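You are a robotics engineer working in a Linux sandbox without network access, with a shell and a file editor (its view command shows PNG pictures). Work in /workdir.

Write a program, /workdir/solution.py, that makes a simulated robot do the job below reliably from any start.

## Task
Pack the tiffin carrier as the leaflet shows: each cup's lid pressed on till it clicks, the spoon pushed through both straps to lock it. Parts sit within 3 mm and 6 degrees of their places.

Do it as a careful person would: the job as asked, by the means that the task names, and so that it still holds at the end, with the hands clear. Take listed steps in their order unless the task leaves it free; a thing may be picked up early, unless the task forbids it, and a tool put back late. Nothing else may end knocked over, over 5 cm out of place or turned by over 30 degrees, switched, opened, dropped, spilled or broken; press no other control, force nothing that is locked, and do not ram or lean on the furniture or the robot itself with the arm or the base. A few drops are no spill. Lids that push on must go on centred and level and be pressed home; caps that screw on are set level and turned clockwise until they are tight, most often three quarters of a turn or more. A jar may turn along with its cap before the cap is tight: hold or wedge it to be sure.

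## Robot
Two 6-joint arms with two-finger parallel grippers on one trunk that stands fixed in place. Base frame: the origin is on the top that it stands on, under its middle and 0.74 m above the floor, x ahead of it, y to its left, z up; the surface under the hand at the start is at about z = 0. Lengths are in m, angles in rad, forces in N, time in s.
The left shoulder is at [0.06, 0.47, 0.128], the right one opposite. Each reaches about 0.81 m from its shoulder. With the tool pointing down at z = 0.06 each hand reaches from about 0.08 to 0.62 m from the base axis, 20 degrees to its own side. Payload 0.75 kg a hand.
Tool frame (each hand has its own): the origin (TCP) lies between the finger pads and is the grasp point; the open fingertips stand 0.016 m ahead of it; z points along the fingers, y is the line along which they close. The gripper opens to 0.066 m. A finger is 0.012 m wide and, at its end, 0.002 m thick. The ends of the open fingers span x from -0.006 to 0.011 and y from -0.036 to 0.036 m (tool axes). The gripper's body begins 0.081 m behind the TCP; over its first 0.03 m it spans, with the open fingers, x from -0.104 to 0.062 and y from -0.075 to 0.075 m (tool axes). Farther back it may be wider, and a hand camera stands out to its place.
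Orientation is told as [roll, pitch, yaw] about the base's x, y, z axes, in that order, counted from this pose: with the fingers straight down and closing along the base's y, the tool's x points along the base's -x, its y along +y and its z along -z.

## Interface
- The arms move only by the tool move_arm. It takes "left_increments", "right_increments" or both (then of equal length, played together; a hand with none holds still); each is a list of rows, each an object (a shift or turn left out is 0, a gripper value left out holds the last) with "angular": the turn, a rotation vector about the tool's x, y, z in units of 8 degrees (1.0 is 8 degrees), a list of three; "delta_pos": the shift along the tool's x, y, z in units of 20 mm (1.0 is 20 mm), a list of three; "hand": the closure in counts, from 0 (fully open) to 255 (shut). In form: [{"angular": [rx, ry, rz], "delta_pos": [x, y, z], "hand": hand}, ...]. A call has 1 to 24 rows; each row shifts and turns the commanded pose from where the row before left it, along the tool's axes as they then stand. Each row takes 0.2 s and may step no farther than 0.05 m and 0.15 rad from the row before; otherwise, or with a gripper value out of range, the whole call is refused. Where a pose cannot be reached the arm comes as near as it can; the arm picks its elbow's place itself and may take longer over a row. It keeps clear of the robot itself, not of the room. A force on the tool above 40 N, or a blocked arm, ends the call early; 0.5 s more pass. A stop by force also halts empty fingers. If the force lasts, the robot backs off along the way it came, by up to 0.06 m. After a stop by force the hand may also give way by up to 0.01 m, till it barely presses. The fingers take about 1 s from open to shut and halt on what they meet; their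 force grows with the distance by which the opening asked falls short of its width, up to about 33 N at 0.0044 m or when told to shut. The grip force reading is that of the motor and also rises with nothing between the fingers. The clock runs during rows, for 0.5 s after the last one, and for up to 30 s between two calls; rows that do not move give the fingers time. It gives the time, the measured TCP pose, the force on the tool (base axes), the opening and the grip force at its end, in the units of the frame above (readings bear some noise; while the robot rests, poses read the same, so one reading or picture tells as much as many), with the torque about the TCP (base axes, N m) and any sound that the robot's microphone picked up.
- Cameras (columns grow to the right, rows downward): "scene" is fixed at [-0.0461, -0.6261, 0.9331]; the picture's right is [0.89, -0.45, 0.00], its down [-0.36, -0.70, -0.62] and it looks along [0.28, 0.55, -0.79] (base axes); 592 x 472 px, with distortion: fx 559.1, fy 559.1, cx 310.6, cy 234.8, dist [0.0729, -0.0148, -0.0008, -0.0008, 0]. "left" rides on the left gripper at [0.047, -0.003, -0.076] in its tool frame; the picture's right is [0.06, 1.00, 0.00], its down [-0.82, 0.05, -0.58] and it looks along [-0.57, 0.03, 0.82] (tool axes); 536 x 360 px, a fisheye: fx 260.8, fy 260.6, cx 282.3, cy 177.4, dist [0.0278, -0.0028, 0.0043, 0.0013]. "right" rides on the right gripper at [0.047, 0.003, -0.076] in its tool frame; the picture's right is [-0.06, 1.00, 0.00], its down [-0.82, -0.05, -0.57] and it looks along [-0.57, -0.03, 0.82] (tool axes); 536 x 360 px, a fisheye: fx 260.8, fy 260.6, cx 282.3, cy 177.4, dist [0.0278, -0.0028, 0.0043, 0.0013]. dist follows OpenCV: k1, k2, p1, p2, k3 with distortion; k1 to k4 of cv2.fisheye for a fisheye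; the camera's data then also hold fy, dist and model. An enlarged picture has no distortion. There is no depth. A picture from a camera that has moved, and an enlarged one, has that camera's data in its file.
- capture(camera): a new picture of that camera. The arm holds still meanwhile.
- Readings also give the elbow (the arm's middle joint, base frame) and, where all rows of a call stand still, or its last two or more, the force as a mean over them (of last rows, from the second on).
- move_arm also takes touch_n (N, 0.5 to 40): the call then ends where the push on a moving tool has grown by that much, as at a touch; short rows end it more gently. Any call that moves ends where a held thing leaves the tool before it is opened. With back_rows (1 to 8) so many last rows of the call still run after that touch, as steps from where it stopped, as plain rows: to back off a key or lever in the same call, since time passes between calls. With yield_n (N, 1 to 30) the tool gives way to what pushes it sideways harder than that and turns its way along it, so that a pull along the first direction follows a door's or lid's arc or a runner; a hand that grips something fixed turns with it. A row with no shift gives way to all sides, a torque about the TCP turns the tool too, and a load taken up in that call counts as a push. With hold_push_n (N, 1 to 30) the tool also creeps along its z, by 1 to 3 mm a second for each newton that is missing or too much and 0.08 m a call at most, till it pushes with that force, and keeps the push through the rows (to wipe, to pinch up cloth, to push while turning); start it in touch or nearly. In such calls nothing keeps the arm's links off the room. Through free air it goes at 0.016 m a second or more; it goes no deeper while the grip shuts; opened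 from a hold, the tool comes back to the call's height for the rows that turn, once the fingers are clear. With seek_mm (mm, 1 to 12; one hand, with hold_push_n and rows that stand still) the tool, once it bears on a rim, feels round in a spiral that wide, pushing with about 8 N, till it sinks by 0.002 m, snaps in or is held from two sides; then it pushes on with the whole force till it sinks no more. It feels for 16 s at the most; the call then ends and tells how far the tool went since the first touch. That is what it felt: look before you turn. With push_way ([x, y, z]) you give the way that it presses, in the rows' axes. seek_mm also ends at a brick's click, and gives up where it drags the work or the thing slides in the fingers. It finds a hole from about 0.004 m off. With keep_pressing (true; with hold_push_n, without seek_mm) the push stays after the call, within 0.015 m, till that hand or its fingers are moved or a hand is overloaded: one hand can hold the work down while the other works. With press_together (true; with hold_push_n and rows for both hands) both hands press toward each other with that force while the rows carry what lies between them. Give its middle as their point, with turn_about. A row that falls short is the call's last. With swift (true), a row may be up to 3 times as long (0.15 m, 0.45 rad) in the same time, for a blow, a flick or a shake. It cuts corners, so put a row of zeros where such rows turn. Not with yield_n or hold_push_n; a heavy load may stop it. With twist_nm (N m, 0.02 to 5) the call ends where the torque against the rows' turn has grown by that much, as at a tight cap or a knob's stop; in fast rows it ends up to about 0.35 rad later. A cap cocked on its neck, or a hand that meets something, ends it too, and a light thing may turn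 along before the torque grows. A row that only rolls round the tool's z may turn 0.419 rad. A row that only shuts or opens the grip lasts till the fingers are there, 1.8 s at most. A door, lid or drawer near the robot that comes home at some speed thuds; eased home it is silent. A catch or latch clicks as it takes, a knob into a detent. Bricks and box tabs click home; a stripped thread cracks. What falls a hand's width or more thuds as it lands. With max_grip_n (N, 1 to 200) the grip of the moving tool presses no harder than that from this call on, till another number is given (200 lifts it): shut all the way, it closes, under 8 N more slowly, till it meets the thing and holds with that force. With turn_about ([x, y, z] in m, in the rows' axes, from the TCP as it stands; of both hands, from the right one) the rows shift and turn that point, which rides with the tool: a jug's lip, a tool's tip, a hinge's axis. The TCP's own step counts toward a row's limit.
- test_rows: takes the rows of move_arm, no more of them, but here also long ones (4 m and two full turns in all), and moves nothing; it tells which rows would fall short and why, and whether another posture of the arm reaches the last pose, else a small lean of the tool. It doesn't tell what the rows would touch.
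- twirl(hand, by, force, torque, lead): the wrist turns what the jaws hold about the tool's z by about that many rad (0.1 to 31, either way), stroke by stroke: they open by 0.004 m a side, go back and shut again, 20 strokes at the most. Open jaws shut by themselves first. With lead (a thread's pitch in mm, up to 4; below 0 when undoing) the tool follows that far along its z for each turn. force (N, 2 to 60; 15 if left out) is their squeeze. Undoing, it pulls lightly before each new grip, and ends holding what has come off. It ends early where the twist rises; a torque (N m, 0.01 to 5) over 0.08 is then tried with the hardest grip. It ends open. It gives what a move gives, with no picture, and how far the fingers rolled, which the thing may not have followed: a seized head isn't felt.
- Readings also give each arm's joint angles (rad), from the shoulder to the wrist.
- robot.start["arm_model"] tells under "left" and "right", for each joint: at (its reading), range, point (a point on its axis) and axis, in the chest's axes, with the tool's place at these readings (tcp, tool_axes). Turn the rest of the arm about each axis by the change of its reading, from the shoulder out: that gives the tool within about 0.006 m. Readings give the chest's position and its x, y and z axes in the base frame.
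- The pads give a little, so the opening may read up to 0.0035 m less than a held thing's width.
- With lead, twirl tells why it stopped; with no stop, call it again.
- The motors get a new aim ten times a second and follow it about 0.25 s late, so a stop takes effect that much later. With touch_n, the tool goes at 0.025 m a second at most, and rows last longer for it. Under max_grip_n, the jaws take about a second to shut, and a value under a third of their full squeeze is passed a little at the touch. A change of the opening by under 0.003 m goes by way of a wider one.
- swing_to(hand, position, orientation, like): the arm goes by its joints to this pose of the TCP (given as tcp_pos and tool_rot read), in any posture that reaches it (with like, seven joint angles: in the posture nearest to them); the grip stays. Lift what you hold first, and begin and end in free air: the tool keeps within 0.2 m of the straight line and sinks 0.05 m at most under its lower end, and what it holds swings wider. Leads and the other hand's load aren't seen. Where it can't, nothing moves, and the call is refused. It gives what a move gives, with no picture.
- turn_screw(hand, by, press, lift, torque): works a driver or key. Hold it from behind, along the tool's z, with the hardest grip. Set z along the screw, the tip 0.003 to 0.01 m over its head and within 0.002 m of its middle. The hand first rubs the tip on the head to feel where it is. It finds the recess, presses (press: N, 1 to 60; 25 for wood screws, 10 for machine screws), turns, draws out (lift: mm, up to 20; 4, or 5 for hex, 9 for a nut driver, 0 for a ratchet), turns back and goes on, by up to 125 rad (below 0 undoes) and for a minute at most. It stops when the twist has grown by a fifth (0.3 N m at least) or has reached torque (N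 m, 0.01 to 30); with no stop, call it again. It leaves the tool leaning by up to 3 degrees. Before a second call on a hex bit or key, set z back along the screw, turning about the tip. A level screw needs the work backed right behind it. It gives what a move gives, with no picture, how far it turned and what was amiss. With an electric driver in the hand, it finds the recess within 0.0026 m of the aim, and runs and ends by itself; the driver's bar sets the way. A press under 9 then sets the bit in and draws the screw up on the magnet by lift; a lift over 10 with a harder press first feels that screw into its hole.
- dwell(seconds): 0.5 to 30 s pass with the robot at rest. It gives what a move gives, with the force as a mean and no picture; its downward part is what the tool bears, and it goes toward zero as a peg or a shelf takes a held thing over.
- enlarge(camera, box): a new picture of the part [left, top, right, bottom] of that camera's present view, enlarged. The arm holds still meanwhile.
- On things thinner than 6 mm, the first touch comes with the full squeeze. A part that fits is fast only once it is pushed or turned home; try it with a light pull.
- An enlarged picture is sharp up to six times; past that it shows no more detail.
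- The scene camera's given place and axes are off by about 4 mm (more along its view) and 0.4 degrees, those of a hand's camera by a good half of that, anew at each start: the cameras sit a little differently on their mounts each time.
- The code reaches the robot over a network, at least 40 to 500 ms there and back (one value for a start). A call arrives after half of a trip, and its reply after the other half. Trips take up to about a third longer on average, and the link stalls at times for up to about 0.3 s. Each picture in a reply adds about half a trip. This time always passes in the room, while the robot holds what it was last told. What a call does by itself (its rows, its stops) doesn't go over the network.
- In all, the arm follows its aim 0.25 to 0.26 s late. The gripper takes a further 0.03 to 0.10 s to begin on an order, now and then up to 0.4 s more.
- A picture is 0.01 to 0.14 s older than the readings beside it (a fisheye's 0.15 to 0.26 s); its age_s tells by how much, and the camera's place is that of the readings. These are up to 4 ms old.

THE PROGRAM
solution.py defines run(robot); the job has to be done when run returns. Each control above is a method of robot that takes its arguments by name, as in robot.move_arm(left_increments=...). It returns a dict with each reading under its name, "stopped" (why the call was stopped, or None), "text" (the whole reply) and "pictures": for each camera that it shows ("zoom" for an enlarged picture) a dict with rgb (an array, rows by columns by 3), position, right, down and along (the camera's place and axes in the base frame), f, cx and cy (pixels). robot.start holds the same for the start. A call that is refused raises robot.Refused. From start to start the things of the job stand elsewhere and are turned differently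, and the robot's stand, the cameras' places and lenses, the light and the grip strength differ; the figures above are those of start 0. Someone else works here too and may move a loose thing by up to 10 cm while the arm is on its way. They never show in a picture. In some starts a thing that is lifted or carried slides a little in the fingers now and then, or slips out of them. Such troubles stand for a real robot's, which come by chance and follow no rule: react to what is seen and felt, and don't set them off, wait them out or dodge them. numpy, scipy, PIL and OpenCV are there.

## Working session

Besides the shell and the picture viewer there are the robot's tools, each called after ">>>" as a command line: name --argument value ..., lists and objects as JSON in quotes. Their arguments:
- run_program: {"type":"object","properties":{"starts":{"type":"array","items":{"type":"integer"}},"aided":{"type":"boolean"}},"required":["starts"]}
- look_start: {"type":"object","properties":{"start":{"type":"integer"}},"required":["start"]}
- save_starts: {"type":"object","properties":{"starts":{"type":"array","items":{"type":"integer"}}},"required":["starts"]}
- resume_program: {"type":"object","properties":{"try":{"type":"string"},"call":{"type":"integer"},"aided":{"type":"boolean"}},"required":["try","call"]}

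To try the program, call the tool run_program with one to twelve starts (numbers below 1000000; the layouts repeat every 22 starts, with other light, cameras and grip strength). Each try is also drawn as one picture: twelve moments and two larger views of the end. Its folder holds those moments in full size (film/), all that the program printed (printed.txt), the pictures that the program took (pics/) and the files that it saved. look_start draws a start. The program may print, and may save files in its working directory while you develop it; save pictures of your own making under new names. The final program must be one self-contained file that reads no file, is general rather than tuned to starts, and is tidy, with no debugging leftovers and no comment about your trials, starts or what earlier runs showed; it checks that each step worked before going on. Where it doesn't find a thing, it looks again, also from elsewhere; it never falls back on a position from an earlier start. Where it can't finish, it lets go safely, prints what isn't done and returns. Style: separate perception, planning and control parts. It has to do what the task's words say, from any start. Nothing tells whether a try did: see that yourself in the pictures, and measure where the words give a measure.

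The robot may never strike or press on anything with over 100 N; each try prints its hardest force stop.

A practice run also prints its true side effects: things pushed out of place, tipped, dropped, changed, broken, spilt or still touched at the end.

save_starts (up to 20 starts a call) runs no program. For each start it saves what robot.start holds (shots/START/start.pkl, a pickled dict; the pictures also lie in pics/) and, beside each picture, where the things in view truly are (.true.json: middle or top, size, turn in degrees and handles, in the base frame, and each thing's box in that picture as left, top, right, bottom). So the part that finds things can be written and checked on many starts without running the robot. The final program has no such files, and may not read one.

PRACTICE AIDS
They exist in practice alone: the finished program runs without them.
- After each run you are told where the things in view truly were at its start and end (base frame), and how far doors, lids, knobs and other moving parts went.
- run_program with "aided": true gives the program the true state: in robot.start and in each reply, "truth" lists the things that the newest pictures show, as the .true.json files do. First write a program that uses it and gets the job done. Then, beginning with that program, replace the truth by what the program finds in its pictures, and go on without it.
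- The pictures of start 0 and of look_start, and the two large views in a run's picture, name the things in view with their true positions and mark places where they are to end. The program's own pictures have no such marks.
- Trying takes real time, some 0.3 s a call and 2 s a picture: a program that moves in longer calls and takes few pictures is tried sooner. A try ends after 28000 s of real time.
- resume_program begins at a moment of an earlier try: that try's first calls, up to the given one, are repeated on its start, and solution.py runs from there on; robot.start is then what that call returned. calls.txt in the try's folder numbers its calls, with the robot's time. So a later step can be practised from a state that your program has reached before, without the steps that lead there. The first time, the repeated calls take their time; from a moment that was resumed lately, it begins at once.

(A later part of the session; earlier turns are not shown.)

>>> run_program --starts '[0,1,2,3,26,5,6,7,8,9,10,11]' --aided true

```text
start 0: the program ran to its end; ended at 53 s after 27 calls; force stops 0; side effects: none; picture: runs/011_start0/film.png
truly, at the start (base frame, m): tiffin frame middle [0.367, 0.162, 0.102], turned -167.0 degrees; rice tier middle [0.141, 0.313, 0.031], turned -17.0 degrees; empty tier middle [0.326, 0.339, 0.031], turned -1.0 degrees; pickle cup middle [0.153, 0.007, 0.016], turned 91.0 degrees; pickle cup middle [0.082, -0.138, 0.016], turned -6.0 degrees; pickle cup middle [0.146, 0.118, 0.016], turned 99.0 degrees; empty tier middle [0.541, 0.535, 0.031], turned -83.0 degrees; chutney cup middle [0.437, 0.024, 0.016], turned -26.0 degrees; chutney cup middle [0.344, -0.158, 0.016], turned 4.0 degrees; chutney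 cup middle [0.408, -0.066, 0.016], turned -105.0 degrees; tiffin cover middle [0.317, 0.519, 0.025], turned -70.0 degrees; locking spoon middle [0.5, -0.152, 0.013], turned -90.0 degrees; cup lid middle [0.101, -0.257, 0.01], turned -63.0 degrees; cup lid middle [0.19, -0.112, 0.01], turned 3.0 degrees; cup lid middle [0.6, -0.248, 0.01], turned 70.0 degrees; cup lid middle [0.238, 0.009, 0.01], turned -177.0 degrees
truly, at the end (base frame, m): tiffin frame middle [0.367, 0.162, 0.102], turned -167.0 degrees; rice tier middle [0.141, 0.313, 0.031], turned -17.0 degrees; empty tier middle [0.326, 0.339, 0.031], turned -1.0 degrees; pickle cup middle [0.153, 0.007, 0.016], turned 91.0 degrees; pickle cup middle [0.082, -0.138, 0.016], turned -6.0 degrees; pickle cup middle [0.146, 0.118, 0.016], turned 99.0 degrees; empty tier middle [0.541, 0.535, 0.031], turned -83.0 degrees; chutney cup middle [0.437, 0.024, 0.016], turned -26.0 degrees; chutney cup middle [0.344, -0.158, 0.016], turned 4.0 degrees; chutney cup middle [0.408, -0.066, 0.016], turned -105.0 degrees; tiffin cover middle [0.317, 0.519, 0.025], turned -70.0 degrees; locking spoon middle [0.5, -0.152, 0.013], turned -90.0 degrees; cup lid middle [0.101, -0.257, 0.01], turned -63.0 degrees; cup lid middle [0.19, -0.112, 0.01], turned 3.0 degrees; cup lid middle [0.6, -0.248, 0.01], turned 70.0 degrees; cup lid middle [0.238, 0.009, 0.01], turned -177.0 degrees

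start 1: the program ran to its end; ended at 52 s after 27 calls; force stops 0; side effects: none; picture: runs/011_start1/film.png
truly, at the start (base frame, m): tiffin frame middle [0.363, 0.063, 0.102], turned -93.0 degrees; rice tier middle [0.089, 0.133, 0.031], turned 179.0 degrees; empty tier middle [0.383, 0.236, 0.031], turned -92.0 degrees; pickle cup middle [0.412, -0.071, 0.016], turned 112.0 degrees; pickle cup middle [0.271, -0.094, 0.016], turned -165.0 degrees; pickle cup middle [0.643, -0.293, 0.016], turned -34.0 degrees; empty tier middle [0.629, 0.401, 0.031], turned 155.0 degrees; chutney cup middle [0.23, 0.117, 0.016], turned 173.0 degrees; chutney cup middle [0.433, -0.172, 0.016], turned -175.0 degrees; chutney cup middle [0.516, 0.01, 0.016], turned 88.0 degrees; tiffin cover middle [0.164, 0.316, 0.025], turned 172.0 degrees; locking spoon middle [0.5, -0.252, 0.013], turned -90.0 degrees; cup lid middle [0.138, -0.23, 0.01], turned 130.0 degrees; cup lid middle [0.125, 0.011, 0.01], turned -156.0 degrees; cup lid middle [0.239, -0.248, 0.01], turned -88.0 degrees; cup lid middle [0.209, -0.374, 0.01], turned -105.0 degrees
truly, at the end (base frame, m): tiffin frame middle [0.363, 0.063, 0.102], turned -93.0 degrees; rice tier middle [0.089, 0.133, 0.031], turned 179.0 degrees; empty tier middle [0.383, 0.236, 0.031], turned -92.0 degrees; pickle cup middle [0.412, -0.071, 0.016], turned 112.0 degrees; pickle cup middle [0.271, -0.094, 0.016], turned -165.0 degrees; pickle cup middle [0.643, -0.293, 0.016], turned -34.0 degrees; empty tier middle [0.629, 0.401, 0.031], turned 155.0 degrees; chutney cup middle [0.23, 0.117, 0.016], turned 173.0 degrees; chutney cup middle [0.433, -0.172, 0.016], turned -175.0 degrees; chutney cup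 middle [0.516, 0.01, 0.016], turned 88.0 degrees; tiffin cover middle [0.164, 0.316, 0.025], turned 172.0 degrees; locking spoon middle [0.5, -0.252, 0.013], turned -90.0 degrees; cup lid middle [0.138, -0.23, 0.01], turned 130.0 degrees; cup lid middle [0.125, 0.011, 0.01], turned -156.0 degrees; cup lid middle [0.239, -0.248, 0.01], turned -88.0 degrees; cup lid middle [0.209, -0.374, 0.01], turned -105.0 degrees

start 2: the program ran to its end; ended at 43 s after 27 calls; force stops 0; side effects: none; picture: runs/011_start2/film.png
truly, at the start (base frame, m): tiffin frame middle [0.374, 0.15, 0.102], turned -99.0 degrees; rice tier middle [0.186, 0.136, 0.031], turned 177.0 degrees; empty tier middle [0.201, 0.314, 0.031], turned 90.0 degrees; pickle cup middle [0.147, -0.279, 0.016], turned -21.0 degrees; pickle cup middle [0.416, 0.302, 0.016], turned -134.0 degrees; pickle cup middle [0.385, -0.032, 0.016], turned -52.0 degrees; empty tier middle [0.624, 0.493, 0.031], turned 112.0 degrees; chutney cup middle [0.116, -0.029, 0.016], turned -91.0 degrees; chutney cup middle [0.089, -0.129, 0.016], turned -175.0 degrees; chutney cup middle [0.515, 0.157, 0.016], turned -12.0 degrees; tiffin cover middle [0.269, 0.534, 0.025], turned -74.0 degrees; locking spoon middle [0.51, -0.151, 0.013], turned -97.0 degrees; cup lid middle [0.177, -0.139, 0.01], turned -95.0 degrees; cup lid middle [0.256, -0.205, 0.01], turned -94.0 degrees; cup lid middle [0.339, -0.204, 0.01], turned -82.0 degrees; cup lid middle [0.283, 0.014, 0.01], turned -144.0 degrees
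truly, at the end (base frame, m): tiffin frame middle [0.374, 0.15, 0.102], turned -99.0 degrees; rice tier middle [0.186, 0.136, 0.031], turned 177.0 degrees; empty tier middle [0.201, 0.314, 0.031], turned 90.0 degrees; pickle cup middle [0.147, -0.279, 0.016], turned -21.0 degrees; pickle cup middle [0.416, 0.302, 0.016], turned -134.0 degrees; pickle cup middle [0.385, -0.032, 0.016], turned -52.0 degrees; empty tier middle [0.624, 0.493, 0.031], turned 112.0 degrees; chutney cup middle [0.116, -0.029, 0.016], turned -91.0 degrees; chutney cup middle [0.089, -0.129, 0.016], turned -175.0 degrees; chutney cup middle [0.515, 0.157, 0.016], turned -12.0 degrees; tiffin cover middle [0.269, 0.534, 0.025], turned -74.0 degrees; locking spoon middle [0.51, -0.151, 0.013], turned -97.0 degrees; cup lid middle [0.177, -0.139, 0.01], turned -95.0 degrees; cup lid middle [0.256, -0.205, 0.01], turned -94.0 degrees; cup lid middle [0.339, -0.204, 0.01], turned -82.0 degrees; cup lid middle [0.283, 0.014, 0.01], turned -144.0 degrees

start 3: the program ran to its end; ended at 43 s after 27 calls; force stops 0; side effects: none; picture: runs/011_start3/film.png
truly, at the start (base frame, m): tiffin frame middle [0.346, 0.289, 0.102], turned 69.0 degrees; rice tier middle [0.269, 0.53, 0.031], turned -72.0 degrees; empty tier middle [0.465, 0.478, 0.031], turned 8.0 degrees; pickle cup middle [0.178, 0.176, 0.016], turned 20.0 degrees; pickle cup middle [0.268, 0.15, 0.016], turned -91.0 degrees; pickle cup middle [0.491, 0.307, 0.016], turned -55.0 degrees; empty tier middle [0.549, 0.724, 0.031], turned 51.0 degrees; chutney cup middle [0.174, 0.274, 0.016], turned -29.0 degrees; chutney cup middle [0.294, 0.035, 0.016], turned 75.0 degrees; chutney cup middle [0.417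, 0.134, 0.016], turned 115.0 degrees; tiffin cover middle [0.28, 0.726, 0.025], turned -156.0 degrees; locking spoon middle [0.541, 0.073, 0.013], turned -95.0 degrees; cup lid middle [0.243, -0.079, 0.01], turned 1.0 degrees; cup lid middle [0.447, 0.044, 0.01], turned 69.0 degrees; cup lid middle [0.465, -0.074, 0.01], turned -99.0 degrees; cup lid middle [0.07, 0.11, 0.01], turned -105.0 degrees
truly, at the end (base frame, m): tiffin frame middle [0.346, 0.289, 0.102], turned 69.0 degrees; rice tier middle [0.269, 0.53, 0.031], turned -72.0 degrees; empty tier middle [0.465, 0.478, 0.031], turned 8.0 degrees; pickle cup middle [0.178, 0.176, 0.016], turned 20.0 degrees; pickle cup middle [0.268, 0.15, 0.016], turned -91.0 degrees; pickle cup middle [0.491, 0.307, 0.016], turned -55.0 degrees; empty tier middle [0.549, 0.724, 0.031], turned 51.0 degrees; chutney cup middle [0.174, 0.274, 0.016], turned -29.0 degrees; chutney cup middle [0.294, 0.035, 0.016], turned 75.0 degrees; chutney cup middle [0.417, 0.134, 0.016], turned 115.0 degrees; tiffin cover middle [0.28, 0.726, 0.025], turned -156.0 degrees; locking spoon middle [0.541, 0.073, 0.013], turned -95.0 degrees; cup lid middle [0.243, -0.079, 0.01], turned 1.0 degrees; cup lid middle [0.447, 0.044, 0.01], turned 69.0 degrees; cup lid middle [0.465, -0.074, 0.01], turned -99.0 degrees; cup lid middle [0.07, 0.11, 0.01], turned -105.0 degrees

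start 26: the program ran to its end; ended at 43 s after 27 calls; force stops 0; side effects: none; picture: runs/011_start26/film.png
truly, at the start (base frame, m): tiffin frame middle [0.373, 0.248, 0.102], turned -105.0 degrees; rice tier middle [0.183, 0.297, 0.031], turned 94.0 degrees; empty tier middle [0.409, 0.442, 0.031], turned -108.0 degrees; pickle cup middle [0.277, 0.065, 0.016], turned 119.0 degrees; pickle cup middle [0.523, 0.129, 0.016], turned -30.0 degrees; pickle cup middle [0.533, 0.296, 0.016], turned -73.0 degrees; empty tier middle [0.497, 0.69, 0.031], turned -63.0 degrees; chutney cup middle [0.335, -0.14, 0.016], turned -85.0 degrees; chutney cup middle [0.127, 0.139, 0.016], turned 102.0 degrees; chutney cup middle [0.301, -0.028, 0.016], turned -99.0 degrees; tiffin cover middle [0.181, 0.665, 0.025], turned -158.0 degrees; locking spoon middle [0.5, -0.053, 0.013], turned -90.0 degrees; cup lid middle [0.127, -0.118, 0.01], turned 120.0 degrees; cup lid middle [0.12, 0.007, 0.01], turned -73.0 degrees; cup lid middle [0.388, -0.002, 0.01], turned 103.0 degrees; cup lid middle [0.212, -0.07, 0.01], turned 171.0 degrees
truly, at the end (base frame, m): tiffin frame middle [0.373, 0.248, 0.102], turned -105.0 degrees; rice tier middle [0.183, 0.297, 0.031], turned 94.0 degrees; empty tier middle [0.409, 0.442, 0.031], turned -108.0 degrees; pickle cup middle [0.277, 0.065, 0.016], turned 119.0 degrees; pickle cup middle [0.523, 0.129, 0.016], turned -30.0 degrees; pickle cup middle [0.533, 0.296, 0.016], turned -73.0 degrees; empty tier middle [0.497, 0.69, 0.031], turned -63.0 degrees; chutney cup middle [0.335, -0.14, 0.016], turned -85.0 degrees; chutney cup middle [0.127, 0.139, 0.016], turned 102.0 degrees; chutney cup middle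 [0.301, -0.028, 0.016], turned -99.0 degrees; tiffin cover middle [0.181, 0.665, 0.025], turned -158.0 degrees; locking spoon middle [0.5, -0.053, 0.013], turned -90.0 degrees; cup lid middle [0.127, -0.118, 0.01], turned 120.0 degrees; cup lid middle [0.12, 0.007, 0.01], turned -73.0 degrees; cup lid middle [0.388, -0.002, 0.01], turned 103.0 degrees; cup lid middle [0.212, -0.07, 0.01], turned 171.0 degrees

start 5: the program ran to its end; ended at 43 s after 27 calls; force stops 0; side effects: none; picture: runs/011_start5/film.png
truly, at the start (base frame, m): tiffin frame middle [0.375, 0.106, 0.102], turned -97.0 degrees; rice tier middle [0.167, 0.317, 0.031], turned -114.0 degrees; empty tier middle [0.382, 0.304, 0.031], turned -17.0 degrees; pickle cup middle [0.206, 0.104, 0.016], turned -53.0 degrees; pickle cup middle [0.106, 0.115, 0.016], turned -103.0 degrees; pickle cup middle [0.534, 0.104, 0.016], turned -138.0 degrees; empty tier middle [0.51, 0.534, 0.031], turned -2.0 degrees; chutney cup middle [0.136, -0.109, 0.016], turned 62.0 degrees; chutney cup middle [0.327, -0.078, 0.016], turned -171.0 degrees; chutney cup middle [0.536, -0.026, 0.016], turned -84.0 degrees; tiffin cover middle [0.246, 0.609, 0.025], turned 139.0 degrees; locking spoon middle [0.478, -0.214, 0.013], turned -104.0 degrees; cup lid middle [0.238, -0.147, 0.01], turned 97.0 degrees; cup lid middle [0.242, -0.001, 0.01], turned 79.0 degrees; cup lid middle [0.632, -0.122, 0.01], turned -93.0 degrees; cup lid middle [0.325, -0.2, 0.01], turned -98.0 degrees
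truly, at the end (base frame, m): tiffin frame middle [0.375, 0.106, 0.102], turned -97.0 degrees; rice tier middle [0.167, 0.317, 0.031], turned -114.0 degrees; empty tier middle [0.382, 0.304, 0.031], turned -17.0 degrees; pickle cup middle [0.206, 0.104, 0.016], turned -53.0 degrees; pickle cup middle [0.106, 0.115, 0.016], turned -103.0 degrees; pickle cup middle [0.534, 0.104, 0.016], turned -138.0 degrees; empty tier middle [0.51, 0.534, 0.031], turned -2.0 degrees; chutney cup middle [0.136, -0.109, 0.016], turned 62.0 degrees; chutney cup middle [0.327, -0.078, 0.016], turned -171.0 degrees; chutney cup middle [0.536, -0.026, 0.016], turned -84.0 degrees; tiffin cover middle [0.246, 0.609, 0.025], turned 139.0 degrees; locking spoon middle [0.478, -0.214, 0.013], turned -104.0 degrees; cup lid middle [0.238, -0.147, 0.01], turned 97.0 degrees; cup lid middle [0.242, -0.001, 0.01], turned 79.0 degrees; cup lid middle [0.632, -0.122, 0.01], turned -93.0 degrees; cup lid middle [0.325, -0.2, 0.01], turned -98.0 degrees

start 6: the program ran to its end; ended at 46 s after 27 calls; force stops 0; side effects: none; picture: runs/011_start6/film.png
truly, at the start (base frame, m): tiffin frame middle [0.186, 0.154, 0.102], turned 79.0 degrees; rice tier middle [0.187, 0.343, 0.031], turned 1.0 degrees; empty tier middle [0.369, 0.312, 0.031], turned 79.0 degrees; pickle cup middle [0.25, 0.02, 0.016], turned -88.0 degrees; pickle cup middle [0.437, 0.167, 0.016], turned 75.0 degrees; pickle cup middle [0.309, -0.143, 0.016], turned -69.0 degrees; empty tier middle [0.471, 0.537, 0.031], turned 171.0 degrees; chutney cup middle [0.221, -0.113, 0.016], turned 54.0 degrees; chutney cup middle [0.5, 0.063, 0.016], turned -49.0 degrees; chutney cup middle [0.454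, -0.034, 0.016], turned 91.0 degrees; tiffin cover middle [0.253, 0.604, 0.025], turned 162.0 degrees; locking spoon middle [0.517, -0.154, 0.013], turned -92.0 degrees; cup lid middle [0.091, -0.138, 0.01], turned 76.0 degrees; cup lid middle [0.717, -0.162, 0.01], turned -72.0 degrees; cup lid middle [0.369, 0.069, 0.01], turned 34.0 degrees; cup lid middle [0.175, -0.213, 0.01], turned -67.0 degrees
truly, at the end (base frame, m): tiffin frame middle [0.186, 0.154, 0.102], turned 79.0 degrees; rice tier middle [0.187, 0.343, 0.031], turned 1.0 degrees; empty tier middle [0.369, 0.312, 0.031], turned 79.0 degrees; pickle cup middle [0.25, 0.02, 0.016], turned -88.0 degrees; pickle cup middle [0.437, 0.167, 0.016], turned 75.0 degrees; pickle cup middle [0.309, -0.143, 0.016], turned -69.0 degrees; empty tier middle [0.471, 0.537, 0.031], turned 171.0 degrees; chutney cup middle [0.221, -0.113, 0.016], turned 54.0 degrees; chutney cup middle [0.5, 0.063, 0.016], turned -49.0 degrees; chutney cup middle [0.454, -0.034, 0.016], turned 91.0 degrees; tiffin cover middle [0.253, 0.604, 0.025], turned 162.0 degrees; locking spoon middle [0.517, -0.154, 0.013], turned -92.0 degrees; cup lid middle [0.091, -0.138, 0.01], turned 76.0 degrees; cup lid middle [0.717, -0.162, 0.01], turned -72.0 degrees; cup lid middle [0.369, 0.069, 0.01], turned 34.0 degrees; cup lid middle [0.175, -0.213, 0.01], turned -67.0 degrees

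start 7: the program ran to its end; ended at 49 s after 27 calls; force stops 0; side effects: none; picture: runs/011_start7/film.png
truly, at the start (base frame, m): tiffin frame middle [0.381, 0.107, 0.102], turned -112.0 degrees; rice tier middle [0.104, 0.302, 0.031], turned 168.0 degrees; empty tier middle [0.369, 0.338, 0.031], turned -72.0 degrees; pickle cup middle [0.199, 0.156, 0.016], turned 38.0 degrees; pickle cup middle [0.166, 0.064, 0.016], turned 95.0 degrees; pickle cup middle [0.542, 0.073, 0.016], turned 135.0 degrees; empty tier middle [0.538, 0.558, 0.031], turned -92.0 degrees; chutney cup middle [0.303, -0.158, 0.016], turned -92.0 degrees; chutney cup middle [0.089, -0.033, 0.016], turned 6.0 degrees; chutney cup middle [0.604, -0.23, 0.016], turned 118.0 degrees; tiffin cover middle [0.269, 0.555, 0.025], turned 155.0 degrees; locking spoon middle [0.521, -0.132, 0.013], turned -94.0 degrees; cup lid middle [0.191, -0.195, 0.01], turned -2.0 degrees; cup lid middle [0.401, -0.201, 0.01], turned -92.0 degrees; cup lid middle [0.444, -0.043, 0.01], turned 177.0 degrees; cup lid middle [0.376, -0.287, 0.01], turned -29.0 degrees
truly, at the end (base frame, m): tiffin frame middle [0.381, 0.107, 0.102], turned -112.0 degrees; rice tier middle [0.104, 0.302, 0.031], turned 168.0 degrees; empty tier middle [0.369, 0.338, 0.031], turned -72.0 degrees; pickle cup middle [0.199, 0.156, 0.016], turned 38.0 degrees; pickle cup middle [0.166, 0.064, 0.016], turned 95.0 degrees; pickle cup middle [0.542, 0.073, 0.016], turned 135.0 degrees; empty tier middle [0.538, 0.558, 0.031], turned -92.0 degrees; chutney cup middle [0.303, -0.158, 0.016], turned -92.0 degrees; chutney cup middle [0.089, -0.033, 0.016], turned 6.0 degrees; chutney cup middle [0.604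, -0.23, 0.016], turned 118.0 degrees; tiffin cover middle [0.269, 0.555, 0.025], turned 155.0 degrees; locking spoon middle [0.521, -0.132, 0.013], turned -94.0 degrees; cup lid middle [0.191, -0.195, 0.01], turned -2.0 degrees; cup lid middle [0.401, -0.201, 0.01], turned -92.0 degrees; cup lid middle [0.444, -0.043, 0.01], turned 177.0 degrees; cup lid middle [0.376, -0.287, 0.01], turned -29.0 degrees

start 8: the program ran to its end; ended at 54 s after 27 calls; force stops 0; side effects: none; picture: runs/011_start8/film.png
truly, at the start (base frame, m): tiffin frame middle [0.383, 0.27, 0.102], turned -53.0 degrees; rice tier middle [0.257, 0.53, 0.031], turned 52.0 degrees; empty tier middle [0.441, 0.478, 0.031], turned -97.0 degrees; pickle cup middle [0.162, 0.343, 0.016], turned -113.0 degrees; pickle cup middle [0.528, 0.171, 0.016], turned -102.0 degrees; pickle cup middle [0.361, 0.086, 0.016], turned -174.0 degrees; empty tier middle [0.545, 0.723, 0.031], turned 79.0 degrees; chutney cup middle [0.009, 0.109, 0.016], turned 2.0 degrees; chutney cup middle [0.11, 0.227, 0.016], turned 6.0 degrees; chutney cup middle [0.56, 0.269, 0.016], turned -72.0 degrees; tiffin cover middle [0.192, 0.768, 0.025], turned -17.0 degrees; locking spoon middle [0.5, -0.003, 0.013], turned -90.0 degrees; cup lid middle [0.327, -0.05, 0.01], turned -68.0 degrees; cup lid middle [0.414, -0.081, 0.01], turned -20.0 degrees; cup lid middle [0.567, 0.016, 0.01], turned -90.0 degrees; cup lid middle [0.231, -0.092, 0.01], turned 144.0 degrees
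truly, at the end (base frame, m): tiffin frame middle [0.383, 0.27, 0.102], turned -53.0 degrees; rice tier middle [0.257, 0.53, 0.031], turned 52.0 degrees; empty tier middle [0.441, 0.478, 0.031], turned -97.0 degrees; pickle cup middle [0.162, 0.343, 0.016], turned -113.0 degrees; pickle cup middle [0.528, 0.171, 0.016], turned -102.0 degrees; pickle cup middle [0.361, 0.086, 0.016], turned -174.0 degrees; empty tier middle [0.545, 0.723, 0.031], turned 79.0 degrees; chutney cup middle [0.009, 0.109, 0.016], turned 2.0 degrees; chutney cup middle [0.11, 0.227, 0.016], turned 6.0 degrees; chutney cup middle [0.56, 0.269, 0.016], turned -72.0 degrees; tiffin cover middle [0.192, 0.768, 0.025], turned -17.0 degrees; locking spoon middle [0.5, -0.003, 0.013], turned -90.0 degrees; cup lid middle [0.327, -0.05, 0.01], turned -68.0 degrees; cup lid middle [0.414, -0.081, 0.01], turned -20.0 degrees; cup lid middle [0.567, 0.016, 0.01], turned -90.0 degrees; cup lid middle [0.231, -0.092, 0.01], turned 144.0 degrees

start 9: the program ran to its end; ended at 47 s after 27 calls; force stops 0; side effects: none; picture: runs/011_start9/film.png
truly, at the start (base frame, m): tiffin frame middle [0.399, 0.203, 0.102], turned -87.0 degrees; rice tier middle [0.28, 0.418, 0.031], turned -82.0 degrees; empty tier middle [0.448, 0.431, 0.031], turned 93.0 degrees; pickle cup middle [0.12, 0.315, 0.016], turned -58.0 degrees; pickle cup middle [0.527, 0.166, 0.016], turned -129.0 degrees; pickle cup middle [0.598, -0.067, 0.016], turned 66.0 degrees; empty tier middle [0.454, 0.641, 0.031], turned 166.0 degrees; chutney cup middle [0.44, 0.017, 0.016], turned -4.0 degrees; chutney cup middle [0.322, 0.06, 0.016], turned -114.0 degrees; chutney cup middle [0.149, 0.088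, 0.016], turned 52.0 degrees; tiffin cover middle [0.08, 0.625, 0.025], turned -93.0 degrees; locking spoon middle [0.509, -0.069, 0.013], turned -90.0 degrees; cup lid middle [0.24, 0.049, 0.01], turned -96.0 degrees; cup lid middle [0.26, 0.227, 0.01], turned 35.0 degrees; cup lid middle [0.329, -0.06, 0.01], turned -85.0 degrees; cup lid middle [0.147, -0.167, 0.01], turned -14.0 degrees
truly, at the end (base frame, m): tiffin frame middle [0.399, 0.203, 0.102], turned -87.0 degrees; rice tier middle [0.28, 0.418, 0.031], turned -82.0 degrees; empty tier middle [0.448, 0.431, 0.031], turned 93.0 degrees; pickle cup middle [0.12, 0.315, 0.016], turned -58.0 degrees; pickle cup middle [0.527, 0.166, 0.016], turned -129.0 degrees; pickle cup middle [0.598, -0.067, 0.016], turned 66.0 degrees; empty tier middle [0.454, 0.641, 0.031], turned 166.0 degrees; chutney cup middle [0.44, 0.017, 0.016], turned -4.0 degrees; chutney cup middle [0.322, 0.06, 0.016], turned -114.0 degrees; chutney cup middle [0.149, 0.088, 0.016], turned 52.0 degrees; tiffin cover middle [0.08, 0.625, 0.025], turned -93.0 degrees; locking spoon middle [0.509, -0.069, 0.013], turned -90.0 degrees; cup lid middle [0.24, 0.049, 0.01], turned -96.0 degrees; cup lid middle [0.26, 0.227, 0.01], turned 35.0 degrees; cup lid middle [0.329, -0.06, 0.01], turned -85.0 degrees; cup lid middle [0.147, -0.167, 0.01], turned -14.0 degrees

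start 10: the program ran to its end; ended at 46 s after 27 calls; force stops 0; side effects: none; picture: runs/011_start10/film.png
truly, at the start (base frame, m): tiffin frame middle [0.376, 0.136, 0.102], turned -83.0 degrees; rice tier middle [0.208, 0.318, 0.031], turned -100.0 degrees; empty tier middle [0.428, 0.31, 0.031], turned -84.0 degrees; pickle cup middle [0.249, -0.004, 0.016], turned -2.0 degrees; pickle cup middle [0.144, 0.166, 0.016], turned 75.0 degrees; pickle cup middle [0.4, -0.064, 0.016], turned -131.0 degrees; empty tier middle [0.512, 0.508, 0.031], turned -111.0 degrees; chutney cup middle [0.511, 0.039, 0.016], turned 42.0 degrees; chutney cup middle [0.395, -0.156, 0.016], turned -129.0 degrees; chutney cup middle [0.382, -0.252, 0.016], turned -169.0 degrees; tiffin cover middle [0.281, 0.528, 0.025], turned -52.0 degrees; locking spoon middle [0.514, -0.167, 0.013], turned -92.0 degrees; cup lid middle [0.29, -0.183, 0.01], turned 117.0 degrees; cup lid middle [0.296, -0.272, 0.01], turned 179.0 degrees; cup lid middle [0.637, -0.127, 0.01], turned 47.0 degrees; cup lid middle [0.057, -0.164, 0.01], turned -177.0 degrees
truly, at the end (base frame, m): tiffin frame middle [0.376, 0.136, 0.102], turned -83.0 degrees; rice tier middle [0.208, 0.318, 0.031], turned -100.0 degrees; empty tier middle [0.428, 0.31, 0.031], turned -84.0 degrees; pickle cup middle [0.249, -0.004, 0.016], turned -2.0 degrees; pickle cup middle [0.144, 0.166, 0.016], turned 75.0 degrees; pickle cup middle [0.4, -0.064, 0.016], turned -131.0 degrees; empty tier middle [0.512, 0.508, 0.031], turned -111.0 degrees; chutney cup middle [0.511, 0.039, 0.016], turned 42.0 degrees; chutney cup middle [0.395, -0.156, 0.016], turned -129.0 degrees; chutney cup middle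 [0.382, -0.252, 0.016], turned -169.0 degrees; tiffin cover middle [0.281, 0.528, 0.025], turned -52.0 degrees; locking spoon middle [0.514, -0.167, 0.013], turned -92.0 degrees; cup lid middle [0.29, -0.183, 0.01], turned 117.0 degrees; cup lid middle [0.296, -0.272, 0.01], turned 179.0 degrees; cup lid middle [0.637, -0.127, 0.01], turned 47.0 degrees; cup lid middle [0.057, -0.164, 0.01], turned -177.0 degrees

start 11: the program ran to its end; ended at 56 s after 27 calls; force stops 0; side effects: none; picture: runs/011_start11/film.png
truly, at the start (base frame, m): tiffin frame middle [0.429, 0.28, 0.102], turned 20.0 degrees; rice tier middle [0.258, 0.454, 0.031], turned 177.0 degrees; empty tier middle [0.431, 0.513, 0.031], turned -99.0 degrees; pickle cup middle [0.263, 0.308, 0.016], turned -65.0 degrees; pickle cup middle [0.242, 0.159, 0.016], turned -145.0 degrees; pickle cup middle [0.692, 0.025, 0.016], turned -35.0 degrees; empty tier middle [0.508, 0.746, 0.031], turned -145.0 degrees; chutney cup middle [0.248, 0.058, 0.016], turned -91.0 degrees; chutney cup middle [0.181, 0.304, 0.016], turned 95.0 degrees; chutney cup middle [0.103, 0.031, 0.016], turned -153.0 degrees; tiffin cover middle [0.317, 0.72, 0.025], turned 81.0 degrees; locking spoon middle [0.505, 0.0, 0.013], turned -92.0 degrees; cup lid middle [0.237, -0.025, 0.01], turned 180.0 degrees; cup lid middle [0.169, -0.108, 0.01], turned -60.0 degrees; cup lid middle [0.357, 0.101, 0.01], turned 79.0 degrees; cup lid middle [0.365, 0.015, 0.01], turned -9.0 degrees
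truly, at the end (base frame, m): tiffin frame middle [0.429, 0.28, 0.102], turned 20.0 degrees; rice tier middle [0.258, 0.454, 0.031], turned 177.0 degrees; empty tier middle [0.431, 0.513, 0.031], turned -99.0 degrees; pickle cup middle [0.263, 0.308, 0.016], turned -65.0 degrees; pickle cup middle [0.242, 0.159, 0.016], turned -145.0 degrees; pickle cup middle [0.692, 0.025, 0.016], turned -35.0 degrees; empty tier middle [0.508, 0.746, 0.031], turned -145.0 degrees; chutney cup middle [0.248, 0.058, 0.016], turned -91.0 degrees; chutney cup middle [0.181, 0.304, 0.016], turned 95.0 degrees; chutney cup middle [0.103, 0.031, 0.016], turned -153.0 degrees; tiffin cover middle [0.317, 0.72, 0.025], turned 81.0 degrees; locking spoon middle [0.505, 0.0, 0.013], turned -92.0 degrees; cup lid middle [0.237, -0.025, 0.01], turned 180.0 degrees; cup lid middle [0.169, -0.108, 0.01], turned -60.0 degrees; cup lid middle [0.357, 0.101, 0.01], turned 79.0 degrees; cup lid middle [0.365, 0.015, 0.01], turned -9.0 degrees
```

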